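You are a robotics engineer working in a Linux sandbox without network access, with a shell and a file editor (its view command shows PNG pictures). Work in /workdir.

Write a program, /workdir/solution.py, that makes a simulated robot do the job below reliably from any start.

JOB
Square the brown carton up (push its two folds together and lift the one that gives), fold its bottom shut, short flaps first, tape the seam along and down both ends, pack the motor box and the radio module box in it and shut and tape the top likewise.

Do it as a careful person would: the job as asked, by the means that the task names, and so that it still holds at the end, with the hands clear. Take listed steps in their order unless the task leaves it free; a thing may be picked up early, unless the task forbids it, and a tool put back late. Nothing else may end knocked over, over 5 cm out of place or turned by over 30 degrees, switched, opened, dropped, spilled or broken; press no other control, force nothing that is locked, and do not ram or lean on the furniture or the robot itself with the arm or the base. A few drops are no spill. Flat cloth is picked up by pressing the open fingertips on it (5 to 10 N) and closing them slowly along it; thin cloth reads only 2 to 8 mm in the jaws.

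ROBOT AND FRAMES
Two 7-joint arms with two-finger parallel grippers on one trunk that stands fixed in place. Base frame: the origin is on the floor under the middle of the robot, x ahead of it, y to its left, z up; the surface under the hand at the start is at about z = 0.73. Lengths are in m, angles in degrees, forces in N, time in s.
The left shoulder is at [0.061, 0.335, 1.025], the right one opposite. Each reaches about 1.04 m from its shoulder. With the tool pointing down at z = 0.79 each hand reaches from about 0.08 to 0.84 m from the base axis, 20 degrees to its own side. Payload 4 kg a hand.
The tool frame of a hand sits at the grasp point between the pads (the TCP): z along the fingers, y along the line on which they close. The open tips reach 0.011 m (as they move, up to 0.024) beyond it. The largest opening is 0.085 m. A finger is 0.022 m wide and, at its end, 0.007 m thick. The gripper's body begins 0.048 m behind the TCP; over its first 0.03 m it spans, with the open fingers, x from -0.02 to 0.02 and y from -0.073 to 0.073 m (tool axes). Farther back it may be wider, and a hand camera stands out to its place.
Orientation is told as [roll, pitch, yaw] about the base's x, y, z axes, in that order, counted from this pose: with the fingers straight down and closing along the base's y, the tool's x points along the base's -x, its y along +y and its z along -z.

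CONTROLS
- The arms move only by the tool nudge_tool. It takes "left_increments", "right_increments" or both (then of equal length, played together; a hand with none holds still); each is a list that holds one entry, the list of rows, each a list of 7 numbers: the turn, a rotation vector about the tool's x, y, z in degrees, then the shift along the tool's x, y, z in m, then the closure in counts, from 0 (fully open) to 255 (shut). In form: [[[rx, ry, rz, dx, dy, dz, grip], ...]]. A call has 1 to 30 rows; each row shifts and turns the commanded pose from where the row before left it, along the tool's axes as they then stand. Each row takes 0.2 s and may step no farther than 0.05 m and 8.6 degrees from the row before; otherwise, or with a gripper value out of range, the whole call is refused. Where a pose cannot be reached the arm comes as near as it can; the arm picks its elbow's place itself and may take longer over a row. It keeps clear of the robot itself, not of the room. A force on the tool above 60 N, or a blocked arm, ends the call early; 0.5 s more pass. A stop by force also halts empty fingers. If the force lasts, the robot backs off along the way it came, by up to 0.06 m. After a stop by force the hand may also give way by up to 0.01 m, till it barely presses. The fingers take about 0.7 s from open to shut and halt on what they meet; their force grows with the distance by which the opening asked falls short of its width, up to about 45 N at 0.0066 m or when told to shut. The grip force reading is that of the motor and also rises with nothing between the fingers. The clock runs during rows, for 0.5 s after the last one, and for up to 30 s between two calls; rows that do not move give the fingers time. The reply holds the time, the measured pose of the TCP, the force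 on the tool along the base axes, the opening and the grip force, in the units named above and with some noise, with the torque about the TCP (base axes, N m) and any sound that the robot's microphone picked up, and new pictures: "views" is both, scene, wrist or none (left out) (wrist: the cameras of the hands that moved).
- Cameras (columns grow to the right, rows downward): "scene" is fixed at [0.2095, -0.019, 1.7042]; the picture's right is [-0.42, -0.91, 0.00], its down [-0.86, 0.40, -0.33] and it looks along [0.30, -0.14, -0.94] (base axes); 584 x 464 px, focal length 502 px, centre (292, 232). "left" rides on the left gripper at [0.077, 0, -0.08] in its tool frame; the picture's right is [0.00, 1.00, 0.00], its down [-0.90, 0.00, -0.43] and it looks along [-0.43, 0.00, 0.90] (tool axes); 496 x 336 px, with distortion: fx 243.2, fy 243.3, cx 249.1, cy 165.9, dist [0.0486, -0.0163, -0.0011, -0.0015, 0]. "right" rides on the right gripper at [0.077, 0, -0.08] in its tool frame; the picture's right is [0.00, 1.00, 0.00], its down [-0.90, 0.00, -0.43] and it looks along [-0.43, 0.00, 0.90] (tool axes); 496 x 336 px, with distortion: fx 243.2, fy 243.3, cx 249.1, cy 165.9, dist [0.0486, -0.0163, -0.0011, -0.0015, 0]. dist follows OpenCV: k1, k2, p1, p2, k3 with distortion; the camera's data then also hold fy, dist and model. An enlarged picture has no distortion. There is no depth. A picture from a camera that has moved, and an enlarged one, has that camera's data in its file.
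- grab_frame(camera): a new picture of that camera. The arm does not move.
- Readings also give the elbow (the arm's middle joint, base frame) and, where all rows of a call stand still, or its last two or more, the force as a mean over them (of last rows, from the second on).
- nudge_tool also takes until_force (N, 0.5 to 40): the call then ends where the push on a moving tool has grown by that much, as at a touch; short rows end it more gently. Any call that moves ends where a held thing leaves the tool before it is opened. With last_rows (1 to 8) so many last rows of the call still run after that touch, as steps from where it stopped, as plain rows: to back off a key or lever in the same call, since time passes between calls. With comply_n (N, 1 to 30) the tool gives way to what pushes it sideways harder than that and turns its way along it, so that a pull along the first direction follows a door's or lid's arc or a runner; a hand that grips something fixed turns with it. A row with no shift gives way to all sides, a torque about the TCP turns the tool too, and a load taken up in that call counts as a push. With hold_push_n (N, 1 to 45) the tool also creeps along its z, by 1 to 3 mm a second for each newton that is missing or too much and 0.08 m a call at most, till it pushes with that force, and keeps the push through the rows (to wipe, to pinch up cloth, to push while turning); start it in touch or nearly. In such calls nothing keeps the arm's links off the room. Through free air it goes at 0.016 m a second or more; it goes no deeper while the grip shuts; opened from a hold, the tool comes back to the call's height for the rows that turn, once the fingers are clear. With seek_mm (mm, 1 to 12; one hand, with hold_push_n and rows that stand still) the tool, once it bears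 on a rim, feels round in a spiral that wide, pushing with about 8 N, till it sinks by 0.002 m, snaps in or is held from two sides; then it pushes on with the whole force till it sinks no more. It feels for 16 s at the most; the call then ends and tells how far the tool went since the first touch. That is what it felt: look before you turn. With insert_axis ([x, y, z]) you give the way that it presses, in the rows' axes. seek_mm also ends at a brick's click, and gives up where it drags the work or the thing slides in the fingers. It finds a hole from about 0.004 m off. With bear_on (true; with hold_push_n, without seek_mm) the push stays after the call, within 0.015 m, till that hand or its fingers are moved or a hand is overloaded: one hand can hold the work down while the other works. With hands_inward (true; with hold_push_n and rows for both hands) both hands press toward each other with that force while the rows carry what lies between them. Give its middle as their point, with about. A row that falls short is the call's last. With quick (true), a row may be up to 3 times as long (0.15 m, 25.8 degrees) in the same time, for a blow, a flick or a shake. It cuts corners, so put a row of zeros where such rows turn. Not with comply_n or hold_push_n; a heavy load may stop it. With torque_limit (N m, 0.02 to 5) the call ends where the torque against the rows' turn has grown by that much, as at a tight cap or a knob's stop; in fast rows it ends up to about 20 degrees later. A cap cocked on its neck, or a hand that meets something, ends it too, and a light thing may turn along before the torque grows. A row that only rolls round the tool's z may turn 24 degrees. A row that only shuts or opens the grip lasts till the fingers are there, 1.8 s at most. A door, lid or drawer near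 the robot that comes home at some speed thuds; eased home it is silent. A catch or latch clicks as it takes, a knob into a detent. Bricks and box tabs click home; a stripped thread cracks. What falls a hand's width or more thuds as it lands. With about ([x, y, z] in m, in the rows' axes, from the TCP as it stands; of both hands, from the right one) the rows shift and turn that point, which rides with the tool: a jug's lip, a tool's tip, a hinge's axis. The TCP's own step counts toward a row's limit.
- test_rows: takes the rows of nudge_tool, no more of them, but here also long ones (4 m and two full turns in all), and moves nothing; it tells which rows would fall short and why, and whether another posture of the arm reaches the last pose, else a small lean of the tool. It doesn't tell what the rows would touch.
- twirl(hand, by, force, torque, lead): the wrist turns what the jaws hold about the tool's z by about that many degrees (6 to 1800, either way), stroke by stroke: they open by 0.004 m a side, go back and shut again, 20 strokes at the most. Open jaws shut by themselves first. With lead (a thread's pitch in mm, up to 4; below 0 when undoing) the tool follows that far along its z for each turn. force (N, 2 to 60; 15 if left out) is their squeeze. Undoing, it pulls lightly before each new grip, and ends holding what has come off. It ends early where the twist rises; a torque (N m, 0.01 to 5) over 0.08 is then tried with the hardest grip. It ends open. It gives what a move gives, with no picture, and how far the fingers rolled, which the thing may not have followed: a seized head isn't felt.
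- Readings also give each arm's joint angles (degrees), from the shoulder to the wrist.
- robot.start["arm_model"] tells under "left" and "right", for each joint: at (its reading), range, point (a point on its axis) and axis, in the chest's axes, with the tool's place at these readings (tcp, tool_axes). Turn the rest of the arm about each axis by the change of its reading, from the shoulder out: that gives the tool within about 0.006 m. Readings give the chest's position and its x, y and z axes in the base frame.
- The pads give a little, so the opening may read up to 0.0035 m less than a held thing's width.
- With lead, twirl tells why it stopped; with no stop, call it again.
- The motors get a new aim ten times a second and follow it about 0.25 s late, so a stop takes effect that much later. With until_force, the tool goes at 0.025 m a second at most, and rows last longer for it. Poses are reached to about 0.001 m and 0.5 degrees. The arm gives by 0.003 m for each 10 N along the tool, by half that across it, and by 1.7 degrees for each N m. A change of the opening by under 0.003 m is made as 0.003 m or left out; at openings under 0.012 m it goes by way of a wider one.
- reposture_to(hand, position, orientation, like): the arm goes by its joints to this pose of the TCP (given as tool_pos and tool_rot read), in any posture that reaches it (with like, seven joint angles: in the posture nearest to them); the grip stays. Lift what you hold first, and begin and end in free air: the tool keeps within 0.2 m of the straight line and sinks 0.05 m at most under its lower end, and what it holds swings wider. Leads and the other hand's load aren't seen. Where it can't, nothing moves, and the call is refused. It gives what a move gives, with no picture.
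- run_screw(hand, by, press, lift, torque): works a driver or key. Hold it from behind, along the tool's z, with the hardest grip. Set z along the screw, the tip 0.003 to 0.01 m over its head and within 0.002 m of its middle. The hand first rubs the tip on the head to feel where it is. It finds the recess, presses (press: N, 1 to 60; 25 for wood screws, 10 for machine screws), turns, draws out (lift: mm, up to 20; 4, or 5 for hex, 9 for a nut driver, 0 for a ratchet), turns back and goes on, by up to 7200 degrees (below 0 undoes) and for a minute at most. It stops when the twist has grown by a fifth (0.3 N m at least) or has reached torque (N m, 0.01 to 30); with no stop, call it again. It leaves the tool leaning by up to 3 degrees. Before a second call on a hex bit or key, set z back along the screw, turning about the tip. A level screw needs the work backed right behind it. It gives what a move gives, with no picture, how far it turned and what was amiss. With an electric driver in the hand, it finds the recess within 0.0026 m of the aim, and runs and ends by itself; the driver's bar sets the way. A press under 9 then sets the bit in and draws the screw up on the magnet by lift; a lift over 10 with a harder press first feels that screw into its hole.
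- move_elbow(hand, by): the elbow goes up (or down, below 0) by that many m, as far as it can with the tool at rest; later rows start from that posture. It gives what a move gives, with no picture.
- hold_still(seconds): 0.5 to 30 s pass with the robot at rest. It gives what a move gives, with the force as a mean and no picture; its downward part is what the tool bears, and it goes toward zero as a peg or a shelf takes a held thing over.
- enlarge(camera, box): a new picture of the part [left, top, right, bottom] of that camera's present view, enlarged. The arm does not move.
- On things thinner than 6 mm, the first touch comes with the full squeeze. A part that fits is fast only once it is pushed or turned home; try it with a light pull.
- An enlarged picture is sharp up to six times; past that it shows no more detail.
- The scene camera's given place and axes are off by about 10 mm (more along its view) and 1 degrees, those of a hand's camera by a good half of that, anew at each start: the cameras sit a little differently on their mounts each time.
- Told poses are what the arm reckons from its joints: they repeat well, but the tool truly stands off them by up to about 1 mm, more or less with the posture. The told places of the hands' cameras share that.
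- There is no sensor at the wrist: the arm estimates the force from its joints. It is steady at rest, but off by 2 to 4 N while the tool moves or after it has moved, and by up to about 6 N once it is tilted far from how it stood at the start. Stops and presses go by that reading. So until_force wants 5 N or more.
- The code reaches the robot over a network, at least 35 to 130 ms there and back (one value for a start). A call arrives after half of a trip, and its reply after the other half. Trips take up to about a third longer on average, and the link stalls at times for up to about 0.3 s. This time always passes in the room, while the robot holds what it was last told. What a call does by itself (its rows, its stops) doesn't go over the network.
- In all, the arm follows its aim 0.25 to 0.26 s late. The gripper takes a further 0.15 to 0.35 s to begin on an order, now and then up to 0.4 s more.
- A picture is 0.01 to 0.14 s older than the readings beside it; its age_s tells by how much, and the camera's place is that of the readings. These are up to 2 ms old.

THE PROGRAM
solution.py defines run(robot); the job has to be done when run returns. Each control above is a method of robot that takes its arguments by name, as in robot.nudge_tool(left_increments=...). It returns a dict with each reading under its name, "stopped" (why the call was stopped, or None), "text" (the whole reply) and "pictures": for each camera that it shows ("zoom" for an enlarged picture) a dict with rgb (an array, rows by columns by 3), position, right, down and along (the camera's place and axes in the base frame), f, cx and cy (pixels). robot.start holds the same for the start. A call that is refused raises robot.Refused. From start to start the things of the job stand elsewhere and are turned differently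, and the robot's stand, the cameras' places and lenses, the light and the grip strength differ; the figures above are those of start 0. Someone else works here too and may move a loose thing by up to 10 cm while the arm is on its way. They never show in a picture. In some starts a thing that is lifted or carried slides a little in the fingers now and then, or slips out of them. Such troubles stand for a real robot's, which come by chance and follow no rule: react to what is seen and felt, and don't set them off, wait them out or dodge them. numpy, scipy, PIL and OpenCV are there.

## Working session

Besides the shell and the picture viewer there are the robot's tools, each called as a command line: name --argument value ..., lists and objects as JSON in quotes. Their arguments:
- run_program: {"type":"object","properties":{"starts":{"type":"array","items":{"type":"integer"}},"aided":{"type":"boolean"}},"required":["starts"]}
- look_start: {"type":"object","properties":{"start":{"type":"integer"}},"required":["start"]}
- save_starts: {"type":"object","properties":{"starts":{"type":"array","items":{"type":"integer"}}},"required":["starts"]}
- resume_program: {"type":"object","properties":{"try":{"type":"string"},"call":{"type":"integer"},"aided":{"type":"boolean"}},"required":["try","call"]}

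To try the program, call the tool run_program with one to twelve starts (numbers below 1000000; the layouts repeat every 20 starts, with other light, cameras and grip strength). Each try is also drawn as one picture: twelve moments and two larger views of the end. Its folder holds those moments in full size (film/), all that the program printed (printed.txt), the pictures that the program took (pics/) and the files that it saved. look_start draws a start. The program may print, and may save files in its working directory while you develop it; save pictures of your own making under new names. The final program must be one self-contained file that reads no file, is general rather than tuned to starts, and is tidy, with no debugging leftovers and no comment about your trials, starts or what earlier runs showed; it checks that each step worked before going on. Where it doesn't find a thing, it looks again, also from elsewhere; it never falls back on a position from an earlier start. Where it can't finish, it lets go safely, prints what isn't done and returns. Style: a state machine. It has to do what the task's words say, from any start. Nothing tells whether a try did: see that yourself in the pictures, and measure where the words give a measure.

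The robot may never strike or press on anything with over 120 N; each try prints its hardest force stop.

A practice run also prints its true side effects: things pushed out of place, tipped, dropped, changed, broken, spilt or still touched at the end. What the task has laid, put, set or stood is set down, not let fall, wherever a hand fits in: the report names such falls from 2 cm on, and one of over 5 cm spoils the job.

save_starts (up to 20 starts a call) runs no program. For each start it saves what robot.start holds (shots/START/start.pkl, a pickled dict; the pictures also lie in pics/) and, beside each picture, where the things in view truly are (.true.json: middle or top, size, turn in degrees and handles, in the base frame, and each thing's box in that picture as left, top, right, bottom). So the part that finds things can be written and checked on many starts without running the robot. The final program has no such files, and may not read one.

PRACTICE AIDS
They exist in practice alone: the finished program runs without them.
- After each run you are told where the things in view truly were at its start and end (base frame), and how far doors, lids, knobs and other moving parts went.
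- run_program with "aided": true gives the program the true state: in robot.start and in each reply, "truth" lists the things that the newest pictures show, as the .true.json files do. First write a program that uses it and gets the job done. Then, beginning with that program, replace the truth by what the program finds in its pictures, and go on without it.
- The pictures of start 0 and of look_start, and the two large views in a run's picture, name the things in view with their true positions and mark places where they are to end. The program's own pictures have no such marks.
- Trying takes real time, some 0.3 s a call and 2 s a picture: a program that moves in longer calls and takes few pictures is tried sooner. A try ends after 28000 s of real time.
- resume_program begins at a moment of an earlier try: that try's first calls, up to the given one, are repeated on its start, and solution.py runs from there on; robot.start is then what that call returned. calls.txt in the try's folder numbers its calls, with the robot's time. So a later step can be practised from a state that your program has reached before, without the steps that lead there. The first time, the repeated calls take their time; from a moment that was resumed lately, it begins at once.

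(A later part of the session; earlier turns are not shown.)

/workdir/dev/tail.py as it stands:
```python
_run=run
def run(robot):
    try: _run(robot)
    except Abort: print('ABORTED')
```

```bash
cd /workdir; ls; ls dev runs; cat b.sh last.sh; cat dev/lib.py
```

```text
__pycache__
b.sh
dev
last.sh
mont.py
pics
runs
shots
solution.py
start0
tools.py
view
dev:
cart.py
e1.py
e10.py
e11.py
e2.py
e3.py
e4.py
e5.py
e6.py
e7.py
e8.py
e9.py
gun.py
layouts.py
lib.py
st.py
tail.py

runs:
002_start7
003_start7
004_start3
005_start0
006_start0
007_start0
008_start0
009_start0
010_start0
011_start0
012_start0
013_start0
014_start0
015_start0
016_start0
017_start0
018_start0
019_start0
020_start0
021_start0
022_start0
023_start0
024_start0
025_start0
#!/bin/bash
cd /workdir; cat dev/lib.py "$@" dev/tail.py > solution.py; python3 -m py_compile solution.py
#!/bin/bash
ls -d /workdir/runs/* | tail -1
import math, time, pickle, re
import numpy as np
import cv2
from scipy.spatial.transform import Rotation as Rot
np.set_printoptions(precision=4, suppress=True, linewidth=160)
R0=np.diag([-1.,1.,-1.])
def V(*a): return np.array(a,float)
def unit(v): v=np.asarray(v,float); return v/np.linalg.norm(v)
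def rot(axis,deg): return Rot.from_rotvec(unit(axis)*math.radians(deg)).as_matrix()
X,Y,Z=np.eye(3)
def rpy(r,p,y): return Rot.from_euler('xyz',[r,p,y],degrees=True).as_matrix()@R0
def to_rpy(R): return Rot.from_matrix(R@R0).as_euler('xyz',degrees=True)
def frame(z,y):
    z=unit(z); y=np.asarray(y,float); y=unit(y-z*(y@z)); return np.column_stack([np.cross(y,z),y,z])
def framex(z,x):
    z=unit(z); x=np.asarray(x,float); x=unit(x-z*(x@z)); return np.column_stack([x,np.cross(z,x),z])
def ang(Ra,Rb): return math.degrees(np.linalg.norm(Rot.from_matrix(Ra.T@Rb).as_rotvec()))
CAM_P=V(0.077,0,-0.08)
CAM_R=np.column_stack([V(0,1,0),unit([-0.902,0,-0.4315]),unit([-0.4315,0,0.902])])
def cam_pose(eye,target,down):
    z=unit(np.asarray(target)-eye); d=np.asarray(down,float); d=unit(d-z*(d@z))
    C=np.column_stack([np.cross(d,z),d,z]); R=C@CAM_R.T
    return eye-R@CAM_P,R
class Abort(Exception): pass
class Bot:
    def __init__(s,robot):
        s.robot=robot; s.r=robot.start; s.n=0
        s.p={};s.R={};s.g={};s.truth={}
        for h in('left','right'):
            s.sync(h); w=s.r[h+'_grip_width']; s.g[h]=int(np.clip(round(255*(1-w/0.085)),0,255))
        s.take(s.r); s.kin={h:Kin(pickle.load(open("/workdir/shots/0/start.pkl","rb")),h) for h in("left","right")}
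    def take(s,r):
        if 'left_tool_pos' in r: s.r=r
        t=r.get('truth')
        if t:
            s.old=s.truth; s.truth=dict(s.truth); s.fresh=set()
            if isinstance(t,dict): t=t['things']
            s.fresh={x['name'] for x in t}
            for x in t: s.truth[x['name']]=x
        return r
    def pos(s,h): return np.array(s.r[h+'_tool_pos'])
    def ori(s,h): return rpy(*s.r[h+'_tool_rot'])
    def force(s,h): return np.array(s.r[h+'_ft_force'])
    def sync(s,h): s.p[h]=s.pos(h); s.R[h]=s.ori(h)
    def call(s,name,**kw):
        s.n+=1
        return s.take(getattr(s.robot,name)(**kw))
    def show(s,tag='',hands=('left','right')):
        r=s.r
        print(f"[{s.n}] {tag} t={r['time_s']} stop={r.get('stopped')}")
        for h in hands:
            print('   ',h[0],r[h+'_tool_pos'],r[h+'_tool_rot'],'err',((s.pos(h)-s.p[h])*1000).round(1),round(ang(s.ori(h),s.R[h]),1),'F',r[h+'_ft_force'],'M',r[h+'_moment'],'w',r[h+'_grip_width'],r[h+'_grasp_force'],'q',[int(q) for q in r[h+'_joint angles']])
        for l in r['text'].split('\n'):
            if not l.startswith(('left_','right_','time_s','chest','stopped in','stops so far')) and l.strip() and 'joints allow' not in l: print('    >',l)
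    def move(s,left=None,right=None,step=0.04,turn=8.0,views=None,hold=0,**kw):
        """left/right: list of (p,R,grip); None entries keep the former value"""
        paths={h:(w if isinstance(w,list) else [w]) for h,w in(('left',left),('right',right)) if w is not None}
        N=max(len(w) for w in paths.values())
        cur={h:(s.p[h],s.R[h],s.g[h]) for h in paths}
        seq={h:[] for h in paths}
        for i in range(N):
            tg={};n=1
            for h,w in paths.items():
                t=tuple(w[min(i,len(w)-1)])+(None,None)
                t=tuple(cur[h][k] if t[k] is None else t[k] for k in range(3)); t=(np.asarray(t[0],float),)+t[1:]
                tg[h]=t
                n=max(n,math.ceil(np.linalg.norm(t[0]-cur[h][0])/step-1e-6),math.ceil(ang(t[1],cur[h][1])/turn-1e-6))
            for h in paths:
                a,b=cur[h],tg[h]; rv=Rot.from_matrix(a[1].T@b[1]).as_rotvec()
                for k in range(1,n+1):
                    seq[h].append((a[0]+(b[0]-a[0])*k/n,a[1]@Rot.from_rotvec(rv*k/n).as_matrix(),b[2]))
                cur[h]=b
        for h in paths: seq[h]+=[seq[h][-1]]*hold
        M=len(next(iter(seq.values())))
        i=0
        while i<M:
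            args={}
            for h in paths:
                rows=[];p,R=s.p[h],s.R[h]
                for q,Q,g in seq[h][i:i+30]:
                    rows.append([float(x) for x in Rot.from_matrix(R.T@Q).as_rotvec(degrees=True)]+[float(x) for x in R.T@(q-p)]+[int(g)])
                    p,R=q,Q
                args[h+'_increments']=[rows]; s.p[h],s.R[h],s.g[h]=p,R,g
            if views and i+30>=M: args['views']=views
            r=s.call('nudge_tool',**args,**kw)
            if r['stopped']:
                for h in paths: s.sync(h)
                m=re.search(r'row (\d+)',r['stopped'])
                if 'held thing left' in r['stopped'] and m: print('    (went on:',r['stopped'][:70],')'); i+=int(m.group(1)); continue
                if 'until_force' not in kw: s.show('stop'); raise Abort()
                break
            if 'short by' in r['text']:
                print('    SHORT:',[l for l in r['text'].split('\n') if 'short by' in l])
                for h in paths: s.sync(h)
                s.show('short'); raise Abort()
            i+=30
        return r
    def repose(s,h,p,R,like=None):
        kw={} if like is None else {'like':[float(x) for x in like]}
        r=s.call('reposture_to',hand=h,position=[float(x) for x in p],orientation=[float(x) for x in to_rpy(R)],**kw)
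        s.sync(h); return r
    def zoom(s,cam,box): return s.call('enlarge',camera=cam,box=[int(b) for b in box])['pictures']['zoom']
    def grab(s,cam): return s.call('grab_frame',camera=cam)['pictures'][cam]
    def parts(s):
        out=[]
        for k,t in s.truth.items():
            if 'now' in t and k in s.fresh: out.append(''.join(w[0] for w in k.split()[2:]).upper()+f" {t['now']:.0f}")
        c=s.truth.get('brown carton',{})
        print('    T:',c.get('centre'),c.get('yaw'),c.get('tilt'),'; '.join(sorted(out)))
def project(pic,P):
    P=np.atleast_2d(P)-pic['position']; x=P@pic['right']; y=P@pic['down']; z=P@pic['along']
    x=x/z;y=y/z
    if 'dist' in pic:
        k1,k2,p1,p2,k3=pic['dist']; r2=x*x+y*y; s=1+k1*r2+k2*r2*r2+k3*r2**3
        x,y=x*s+2*p1*x*y+p2*(r2+2*x*x),y*s+p1*(r2+2*y*y)+2*p2*x*y
    return np.column_stack([pic['cx']+pic['f']*x,pic['cy']+pic.get('fy',pic['f'])*y])
def zoom_at(b,cam,pic,P,size):
    u,v=project(pic,P)[0]; H,W=pic['rgb'].shape[:2]
    w=size*pic['f']/np.linalg.norm(P-pic['position']); w=min(max(w,W/6),W); h=w*H/W
    l=np.clip(u-w/2,0,W-w); t=np.clip(v-h/2,0,H-h)
    return b.zoom(cam,[l,t,l+w,t+h])
def axrot(a,t):
    c,s=math.cos(t),math.sin(t); x,y,z=a; C=1-c
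    return np.array([[c+x*x*C,x*y*C-z*s,x*z*C+y*s],[y*x*C+z*s,c+y*y*C,y*z*C-x*s],[z*x*C-y*s,z*y*C+x*s,c+z*z*C]])
def logR(R):
    v=np.array([R[2,1]-R[1,2],R[0,2]-R[2,0],R[1,0]-R[0,1]])/2; s=np.linalg.norm(v); c=(np.trace(R)-1)/2
    if s<1e-6: return v if c>0 else Rot.from_matrix(R).as_rotvec()
    return v*math.atan2(s,c)/s
class Kin:
    def __init__(s,start,h):
        m=start['arm_model'][h]; o=np.array(start['chest position']); s.h=h
        s.at=np.radians(m['at']); s.lo,s.hi=np.radians(m['range']).T
        s.pt=np.array(m['point'])+o; s.ax=np.array([unit(a) for a in m['axis']])
        s.tcp=np.array(m['tcp'])+o; U,_,W=np.linalg.svd(np.array(m['tool_axes']).T); s.Rt=U@W
    def fk(s,q):
        R=np.eye(3);t=np.zeros(3);P=np.empty((7,3));A=np.empty((7,3))
        for i in range(7):
            P[i]=R@s.pt[i]+t; A[i]=R@s.ax[i]
            Q=axrot(A[i],q[i]-s.at[i]); R=Q@R; t=Q@(t-P[i])+P[i]
        return R@s.tcp+t,R@s.Rt,P,A
    def ik(s,p,R,q,elbow=None,it=40,wrap=False):
        q=np.array(q,float)
        for k in range(it):
            x,Q,P,A=s.fk(q); e=np.r_[p-x,0.3*logR(R@Q.T)]
            J=np.vstack([np.cross(A,x-P).T,0.3*A.T])
            Ji=J.T@np.linalg.inv(J@J.T+1e-4*np.eye(6)); d=Ji@e
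            if elbow is not None:
                Je=np.zeros((3,7)); Je[:,:3]=np.cross(A[:3],P[3]-P[:3]).T
                n=np.linalg.svd(J)[2][-1]; g=Je@n
                d=d+n*np.clip(g@(elbow-P[3])/(g@g+1e-3),-0.3,0.3)*0.7
            m=np.abs(d).max()
            q=q+d*min(1,0.4/max(m,1e-9))
            if wrap: q[::2]=(q[::2]+math.pi)%(2*math.pi)-math.pi; q[1::2]=np.clip(q[1::2],s.lo[1::2],s.hi[1::2])
            else: q=np.clip(q,s.lo,s.hi)
            if m<1e-3: break
        x,Q,P,A=s.fk(q)
        return q,np.linalg.norm(p-x)+0.3*np.linalg.norm(logR(R@Q.T)),P
    def solve(s,p,R,out=0.1):
        sg=1 if s.h=='left' else -1
        w=p-0.31*R[:,2]; sh=s.pt[1]; az=math.atan2(w[1]-sh[1],w[0]-sh[0])
        el=(sh+w)/2+V(0,sg*out,0.35)
        best=None
        for q5,q6 in((0,1.2),(1.5,1.2),(-1.5,1.2),(3,1.2)):
            q,e,P=s.ik(p,R,[-sg*az,0.4,0,1.5,q5,q6,0],el,wrap=True)
            if q[5]<0 and abs(q[4])>math.pi/2 or q[5]>0 and abs(q[4])>2.2:
                q=q.copy(); q[5]*=-1; q[[4,6]]=(q[[4,6]]+2*math.pi)%(2*math.pi)-math.pi
            if best is None or e<best[1]: best=(q,e,P)
            if e<1e-3: break
        return best
def goto(b,h,p,R,out=0.1):
    q,e,P=b.kin[h].solve(p,R,out)
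    return b.repose(h,p,R,np.clip(np.degrees(q),-174,174))
def joints(b,h): return np.radians(b.r[h+'_joint angles'])
def travel(b,h,p,R,g=None,out=0.08,**kw):
    k=b.kin[h]; q0=joints(b,h); q1,e,P=k.solve(p,R,out)
    if e>2e-3: print('travel: unreachable',h,p,e)
    n=max(1,math.ceil(np.degrees(np.abs(q1-q0)).max()/7)); p0=b.p[h]
    w=[(p0+(p-p0)*i/n,k.fk(q0+(q1-q0)*i/n)[1] if i<n else R,g) for i in range(1,n+1)]
    return b.move(**{h:w},**kw)
def down(yaw): return rpy(0,0,yaw)
def grip_of(w): return int(np.clip(round(255*(1-w/0.0853)),0,255))
```

```bash
cd /workdir; for f in st gun cart tail e10 e11; do echo "#### $f"; cat dev/$f.py; done
```

```text
#### st
TZ=0.73
def sind(a): return math.sin(math.radians(a))
def cosd(a): return math.cos(math.radians(a))
def width_of(g): return max(0.0,0.0853*(1-g/255))
def tip_of(g): return 0.024-0.0567+math.sqrt(0.057**2-(width_of(g)/2-0.006)**2)
def edge_hand(edge,out,lean,g,up=Z):
    """hand whose inner fingertip edge is at edge; it leans toward out, camera outside"""
    R=framex(-up*cosd(lean)-out*sind(lean),out*cosd(lean)-up*sind(lean))
    return edge+0.011*R[:,0]-tip_of(g)*R[:,2],R,g
#### gun
ROLLER=V(0.1415,-0.0505,0); RR_=0.012
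def gun_R(u,phi):
    """gun axes when the handle points phi degrees up from the travel direction u"""
    hd=u*math.cos(math.radians(phi))+Z*math.sin(math.radians(phi)); gz=np.cross(Z,u)
    return np.column_stack([-hd,np.cross(gz,-hd),gz])
GRIP_P=V(-0.047,-0.017,0.0); GRIP_R=framex(-Z,X)
def gun_tool(roller,u,phi):
    G=gun_R(u,phi); return roller+G@(GRIP_P-ROLLER),G@GRIP_R
def gun_in_hand(b):
    print('    gun',{k:v for k,v in b.truth['red tape gun'].items() if k not in('name','box')})
def roller_now(b):
    G=b.ori('right')@GRIP_R.T; return b.pos('right')+G@(ROLLER-GRIP_P)
#### cart
def path(ps): return {h:[p[h] for p in ps] for h in ps[0]}
def pinch(c,gap,a,n=Y,roll=0,g=0):
    x=rot(n,a)@np.cross(n,Z); o={}
    for h,s in(('left',1),('right',-1)):
        R=rot(np.cross(n,Z),s*roll)@framex(-s*n,x)
        o[h]=(c+s*n*gap-tip_of(g)*R[:,2],R,g)
    return o
def short_flaps(b,c,e,hz,deep=165):
    I=np.interp
    def sf(a,sg):
        o=sg*e; d=Z*cosd(a)-o*sind(a); n=o*cosd(a)+Z*sind(a); lean=I(a,[100,140,165],[12,3,0])
        p,R,g=edge_hand(V(c[0],c[1],hz)+0.102*o+I(a,[0,90,91,130],[0.055,0.06,0.038,0.05])*d+0.002*n,o,lean,255)
        p=p-0.022*R[:,0]*(a>90)+0.024*R[:,2]; R=rot(o,-I(a,[0,70,130],[24,8,4]))@R
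        return (p-0.024*R[:,2],R,g)
    both=lambda al: dict(left=[sf(a,1) for a in al],right=[sf(a,-1) for a in al])
    for h,sg in(('left',1),('right',-1)):
        p=sf(-20,sg); travel(b,h,p[0]+0.045*Z,p[1],255)
    b.move(**both(np.arange(-20,91,5)))
    b.move(**both(np.arange(100,deep+1,5)),hold=3,views='scene'); b.show('short'); b.parts()
    b.move(**both(np.arange(deep-10,95,-10)))
    b.move(**{h:(sf(100,sg)[0]+0.11*Z+0.02*sg*e,) for h,sg in(('left',1),('right',-1))},views='scene'); b.parts()
def long_flaps(b,c,e,hz):
    n=np.cross(Z,e)
    def lf(a,sg):
        o=sg*n; d=Z*cosd(a)-o*sind(a); m=o*cosd(a)+Z*sind(a); lean=35
        R=framex(-Z*cosd(lean)-o*sind(lean),e); inner=-o*cosd(lean)+Z*sind(lean)
        k=np.interp(a,[45,65],[1,-1])
        return V(c[0],c[1],hz)+0.072*o+0.05*d+0.002*m-k*0.007*inner-0.024*R[:,2],R,255
    both=lambda al: dict(left=[lf(a,1) for a in al],right=[lf(a,-1) for a in al])
    b.move(left=(b.p['left']+0.12*n,),right=(b.p['right']-0.12*n,))
    for h,sg in(('left',1),('right',-1)):
        p=lf(-20,sg); travel(b,h,p[0]+0.07*Z+0.02*sg*n,p[1],255)
    b.move(**both(np.arange(-20,91,5)),hold=3,views='scene'); b.show('long'); b.parts()
    b.move(**both(np.arange(85,10,-10)))
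    b.move(**{h:(lf(10,sg)[0]+0.08*Z+0.05*sg*n,) for h,sg in(('left',1),('right',-1))},views='scene'); b.parts()
def holder(c,e,s,z,w,lean=0):
    g=grip_of(w); R=framex(-Z*cosd(lean)+e*sind(lean),e)
    return V(c[0],c[1],z+0.011*sind(abs(lean)))+s*e-tip_of(g)*R[:,2],R,g
#### tail
_run=run
def run(robot):
    try: _run(robot)
    except Abort: print('ABORTED')
#### e10
def run(robot):
    b=Bot(robot); b.g={'left':0,'right':0}
    e=rot(Z,15)@X; n=np.cross(Z,e); c=V(0.489,-0.06,0.891)
    short_flaps(b,c,e,0.8935)
    long_flaps(b,c,e,0.8975)
    b.move(right=(b.p['right']+V(0,-0.1,0.05),))
    travel(b,'left',*holder(c,e,-0.04,0.98,0.07))
    b.move(left=holder(c,e,-0.04,0.94,0.07),step=0.01)
    b.move(left=holder(c,e,-0.04,0.91,0.055),step=0.005)
    for z in(0.9,0.895,0.89,0.885):
        b.move(left=holder(c,e,-0.04,z,0.055),step=0.003,hold=3,views='scene'); b.show('hold %.3f'%z,['left']); b.parts()
#### e11
def run(robot):
    b=Bot(robot); b.g={'left':grip_of(0.055),'right':255}
    e=rot(Z,15)@X; n=np.cross(Z,e); c=V(0.491,-0.062,0.899); u=-e
    b.move(left=[holder(c,e,-0.04,0.91,0.055),holder(c,e,-0.04,0.94,0.075),holder(c,e,-0.04,0.97,0.075)],step=0.01)
    def hd(s,z,w):
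        p,R,g=holder(c,e,s,z,w); return p,R@rot(Z,180),g
    travel(b,'left',*hd(-0.06,0.97,0.075)); b.move(left=[hd(-0.06,0.94,0.075),hd(-0.06,0.91,0.06),hd(-0.06,0.88,0.06)],step=0.004,hold=2,views='scene'); b.show('hold',['left']); b.parts()
    g0=V(0.511,-0.629,0.759); G=np.eye(3); p=g0+G@GRIP_P; R=G@GRIP_R
    travel(b,'right',p+0.15*Z,R,grip_of(0.06))
    b.move(right=[(p,),(None,None,255)],step=0.02,hold=4); b.show('grip',['right'])
    b.move(right=(p+0.2*Z,),step=0.02)
    ro=c+0.15*e+0.03*Z
    p1,R1=gun_tool(ro,u,105)
    b.move(right=[(V(0.52,-0.4,1.1),gun_tool(ro,u,50)[1]),(p1+0.03*Z-0.08*n,R1),(p1,R1)],step=0.025,turn=6,views='scene'); b.show('ready',['right']); gun_in_hand(b)
    b.move(right=gun_tool(c+0.13*e-0.06*Z,u,105),step=0.01,views='scene'); b.show('near'); 
    def look(tag):
        b.show(tag); b.parts(); print('    roller',(roller_now(b)-c)@np.column_stack([e,n,Z])); zoom_at(b,'scene',b.grab('scene'),c+0.03*e,0.4)
    b.move(right=gun_tool(c+0.106*e-0.06*Z,u,105),step=0.003,hold=3); look('press')
    b.move(right=gun_tool(c+0.106*e-0.005*Z,u,105),step=0.004,hold=3); look('up')
    b.move(right=[gun_tool(c+0.104*e+0.004*(e*cosd(a)+Z*sind(a)),u,105) for a in(0,30,60,90)]+[gun_tool(c+0.05*e+0.002*Z,u,100)],step=0.004,hold=3); look('top')
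    print(b.truth['red tape gun'], b.fresh)
```

```bash
cd /workdir; ls shots/0 shots/0/pics; cat shots/0/pics/*scene*.true.json | head -c 5000; echo; cat runs/025_start0/calls.txt | tail -12; ls runs/025_start0 runs/025_start0/pics; ls view
```

```text
shots/0:
pics
start.pkl

shots/0/pics:
000_left.json
000_left.png
000_left.true.json
000_right.json
000_right.png
000_right.true.json
000_scene.json
000_scene.png
000_scene.true.json
{"time_s": 0.0, "things": [{"name": "brown carton", "centre": [0.425, -0.204, 0.732], "size": [0.2, 0.096, 0.004], "yaw": -88.0, "tilt": 0, "foot_top_z": [0.73, 0.733]}, {"name": "motor box", "centre": [0.496, 0.079, 0.75], "size": [0.056, 0.056, 0.04], "yaw": 68.0, "tilt": 0, "foot_top_z": [0.73, 0.77], "box": [165, 261, 199, 296]}, {"name": "brown carton inside", "top": [0.383, -0.205, 0.803], "size": [0.188, 0.128], "yaw": -88.0}, {"name": "radio module box", "centre": [0.693, 0.027, 0.746], "size": [0.095, 0.052, 0.032], "yaw": 99.0, "tilt": 0, "foot_top_z": [0.73, 0.762], "box": [143, 159, 199, 208]}, {"name": "brown carton back wall", "centre": [0.429, -0.344, 0.741], "moves": "turns", "axis": [-1.0, -0.03, 0.0], "pivot": [0.432, -0.444, 0.739], "now": 178.0, "shut_open": [90.0, 0.0], "box": [336, 182, 446, 265]}, {"name": "brown carton back top flap", "centre": [0.513, -0.342, 0.741], "handles": [[0.54, -0.341, 0.741]], "moves": "turns", "axis": [-0.03, 1.0, 0.0], "pivot": [0.477, -0.343, 0.741], "now": 0.0, "shut_open": [90.0, 0.0], "box": [321, 155, 420, 222]}, {"name": "brown carton front top flap", "centre": [0.509, -0.202, 0.732], "handles": [[0.536, -0.201, 0.732]], "moves": "turns", "axis": [0.03, -1.0, 0.0], "pivot": [0.473, -0.203, 0.732], "now": 0.0, "shut_open": [90.0, 0.0], "box": [260, 194, 337, 231]}, {"name": "brown carton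 back bottom flap", "centre": [0.345, -0.346, 0.741], "handles": [[0.319, -0.379, 0.741]], "moves": "turns", "axis": [0.03, -1.0, 0.0], "pivot": [0.381, -0.345, 0.741], "now": 0.0, "shut_open": [90.0, 0.0], "box": [361, 222, 464, 295]}, {"name": "brown carton left wall", "centre": [0.424, -0.174, 0.738], "moves": "turns", "axis": [-1.0, -0.03, 0.0], "pivot": [0.426, -0.244, 0.739], "now": 2.0, "shut_open": [90.0, 0.0], "box": [274, 224, 358, 295]}, {"name": "brown carton left top flap", "centre": [0.504, -0.172, 0.738], "handles": [[0.532, -0.171, 0.738]], "moves": "turns", "axis": [-0.03, 1.0, -0.03], "pivot": [0.469, -0.173, 0.738], "now": 0.0, "shut_open": [90.0, 0.0], "box": [261, 196, 336, 254]}, {"name": "folded orange t-shirt", "centre": [0.49, 0.268, 0.761], "size": [0.215, 0.244, 0.021], "yaw": -89.0, "tilt": 0, "foot_top_z": [0.749, 0.773], "box": [20, 269, 155, 403]}, {"name": "brown carton front bottom flap", "centre": [0.341, -0.206, 0.732], "handles": [[0.313, -0.175, 0.732]], "moves": "turns", "axis": [-0.03, 1.0, 0.0], "pivot": [0.377, -0.205, 0.732], "now": 0.0, "shut_open": [90.0, 0.0], "box": [297, 265, 402, 329]}, {"name": "brown carton left bottom flap", "centre": [0.345, -0.176, 0.738], "handles": [[0.318, -0.199, 0.739]], "moves": "turns", "axis": [0.03, -1.0, 0.03], "pivot": [0.38, -0.175, 0.738], "now": 0.0, "shut_open": [90.0, 0.0], "box": [297, 263, 375, 327]}, {"name": "carton leaflet", "centre": [0.827, -0.284, 0.863], "size": [0.42, 0.193, 0.265], "yaw": -94.0, "tilt": 0, "foot_top_z": [0.73, 0.995], "box": [155, 0, 384, 148]}, {"name": "red tape gun", "centre": [0.511, -0.629, 0.759], "size": [0.307, 0.125, 0.058], "yaw": 0.0, "tilt": 0, "foot_top_z": [0.73, 0.788], "handles": [[0.417, -0.646, 0.759]], "box": [457, 60, 547, 194]}]}
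56 177.4 s nudge_tool
57 179.4 s nudge_tool
58 181.1 s nudge_tool
59 182.7 s nudge_tool
60 184.4 s nudge_tool
61 186.7 s nudge_tool
62 192.3 s nudge_tool
63 198.0 s nudge_tool
64 201.2 s nudge_tool
65 206.6 s nudge_tool
66 209.2 s nudge_tool
67 211.3 s nudge_tool
runs/025_start0:
calls.txt
film
film.png
pics
printed.txt
solution.py

runs/025_start0/pics:
094_scene.json
094_scene.png
097_scene.json
097_scene.png
all0.png
all1.png
layouts.png
m.png
n.png
```

View /workdir/start0/pics/000_scene.png

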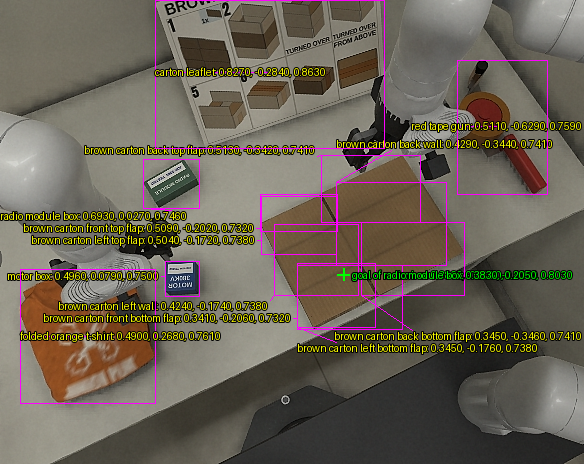

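```bash
cd /workdir; for r in 002_start7 003_start7 004_start3 005_start0; do echo $r; ls runs/$r/pics | grep png | tr '\n' ' '; echo; done; cat mont.py; cat runs/025_start0/printed.txt | cut -c1-260
```

```text
002_start7
000_left.png 000_right.png 000_scene.png 001_zoom.png 002_zoom.png 003_zoom.png 004_zoom.png 005_zoom.png 006_zoom.png 007_zoom.png 
003_start7
000_left.png 000_right.png 000_scene.png 002_right.png 003_zoom.png 004_right.png 005_zoom.png 006_right.png 008_zoom.png 009_right.png 010_zoom.png 011_right.png 012_zoom.png 013_right.png 014_zoom.png 
004_start3
000_left.png 000_right.png 000_scene.png 001_zoom.png 004_right.png 006_zoom.png 007_right.png 008_zoom.png 009_right.png 010_zoom.png 011_right.png 012_zoom.png 013_right.png 014_zoom.png 
005_start0
000_left.png 000_right.png 000_scene.png 005_left.png 005_right.png 005_scene.png 014_scene.png 015_scene.png 016_right.png 016_scene.png 017_right.png 017_scene.png 018_right.png 018_scene.png 
import sys
from PIL import Image, ImageDraw
def mont(files,out,cols=3,scale=1.0):
    ims=[Image.open(f).convert('RGB') for f in files]
    w=max(i.width for i in ims); h=max(i.height for i in ims)
    w=int(w*scale);h=int(h*scale)
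    rows=(len(ims)+cols-1)//cols
    W=Image.new('RGB',(w*cols,h*rows))
    for k,i in enumerate(ims):
        i=i.resize((int(i.width*scale),int(i.height*scale)),Image.LANCZOS)
        ImageDraw.Draw(i).text((3,3),files[k].split('/')[-1],fill=(255,255,0))
        W.paste(i,((k%cols)*w,(k//cols)*h))
    W.save(out)
if __name__=='__main__':
    mont(sys.argv[4:],sys.argv[1],int(sys.argv[2]),float(sys.argv[3]))
[3] hold t=198.0 stop=None
    l [0.4337, -0.0816, 0.9141] [-1.6, -0.6, 15.1] err [ 0.7 -4.1 15.1] 1.7 F [-0.8, 1.9, 40.5] M [-0.49, 0.24, -0.03] w 0.0627 17.1 q [26, 44, -40, 75, 29, 68, 96]
    T: [0.474, 0.003, 0.849] -165.0 90 BBF 91; BTF 7; BW 91; FBF 91; FTF -4; LBF 94; LTF 0; LW 89; RBF 96; RTF 0; RW 89
[5] grip t=206.6 stop=None
    r [0.4627, -0.6477, 0.7605] [-0.1, -0.2, -179.9] err [-1.3 -1.7  1.5] 0.2 F [-2.3, 0.5, 2.6] M [0.11, 0.13, 0.13] w 0.0221 44.6 q [-55, 51, -29, 91, 32, 45, 12]
    SHORT: ['right hand out of reach, approached as far as the arm can: row 7 (row 7: joint 6 at its end (1 is at the shoulder); short by 0.003 m and 1.0 degrees)']
[7] short t=211.3 stop=None
    l [0.4339, -0.0821, 0.9139] [-1.9, -0.6, 15.1] err [ 0.9 -4.6 14.9] 2.0 F [-0.6, 1.1, 39.5] M [-0.57, 0.28, -0.01] w 0.0627 16.2 q [26, 44, -40, 75, 29, 68, 96]
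    r [0.4871, -0.542, 1.0194] [-31.8, -23.2, 174.5] err [0. 0. 0.] 0.0 F [-1.0, 0.2, -4.5] M [0.12, -0.19, -0.42] w 0.0221 44.8 q [-46, 54, -31, 42, 0, 117, 8]
    > right hand out of reach, approached as far as the arm can: row 7 (row 7: joint 6 at its end (1 is at the shoulder); short by 0.003 m and 1.0 degrees)
ABORTED
```

```bash
cd /workdir; python3 mont.py view/m.png 3 1.0 runs/003_start7/pics/0{03,05,08,10,12,14}_zoom.png runs/004_start3/pics/0{06,08,10,12,14}_zoom.png runs/004_start3/pics/001_zoom.png
```

```text
(no output)
```

View /workdir/view/m.png

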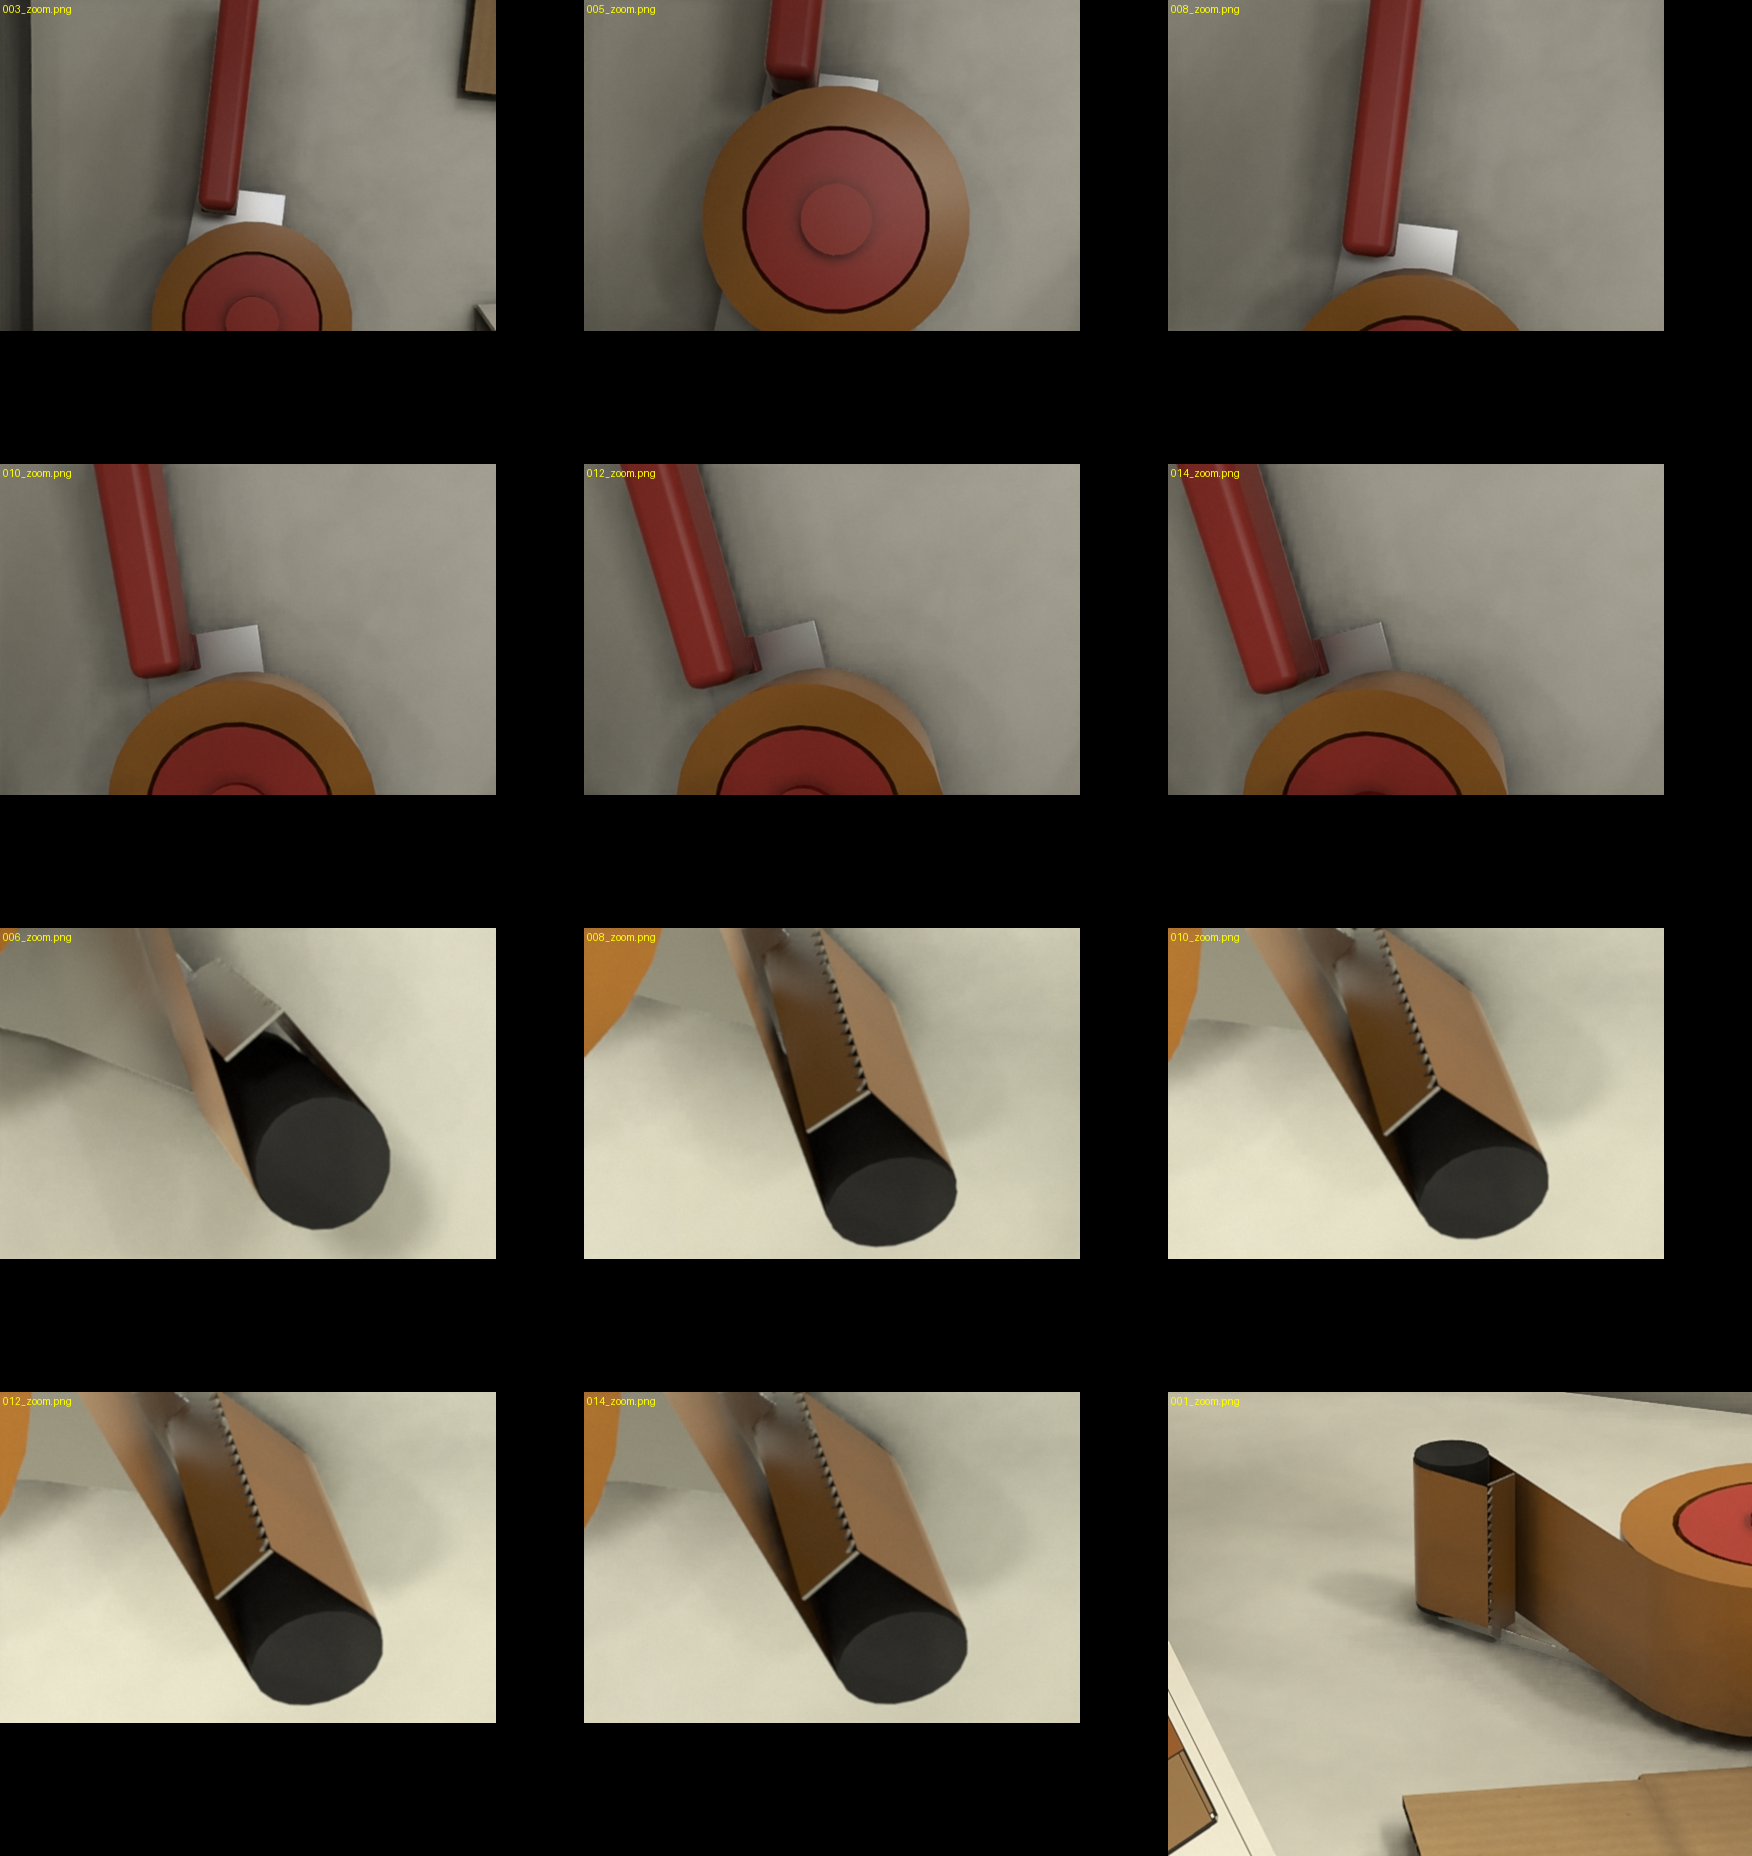

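```bash
cd /workdir; python3 mont.py view/m.png 3 1.0 runs/002_start7/pics/00{1,2,3,4,5,6,7}_zoom.png
```

```text
(no output)
```

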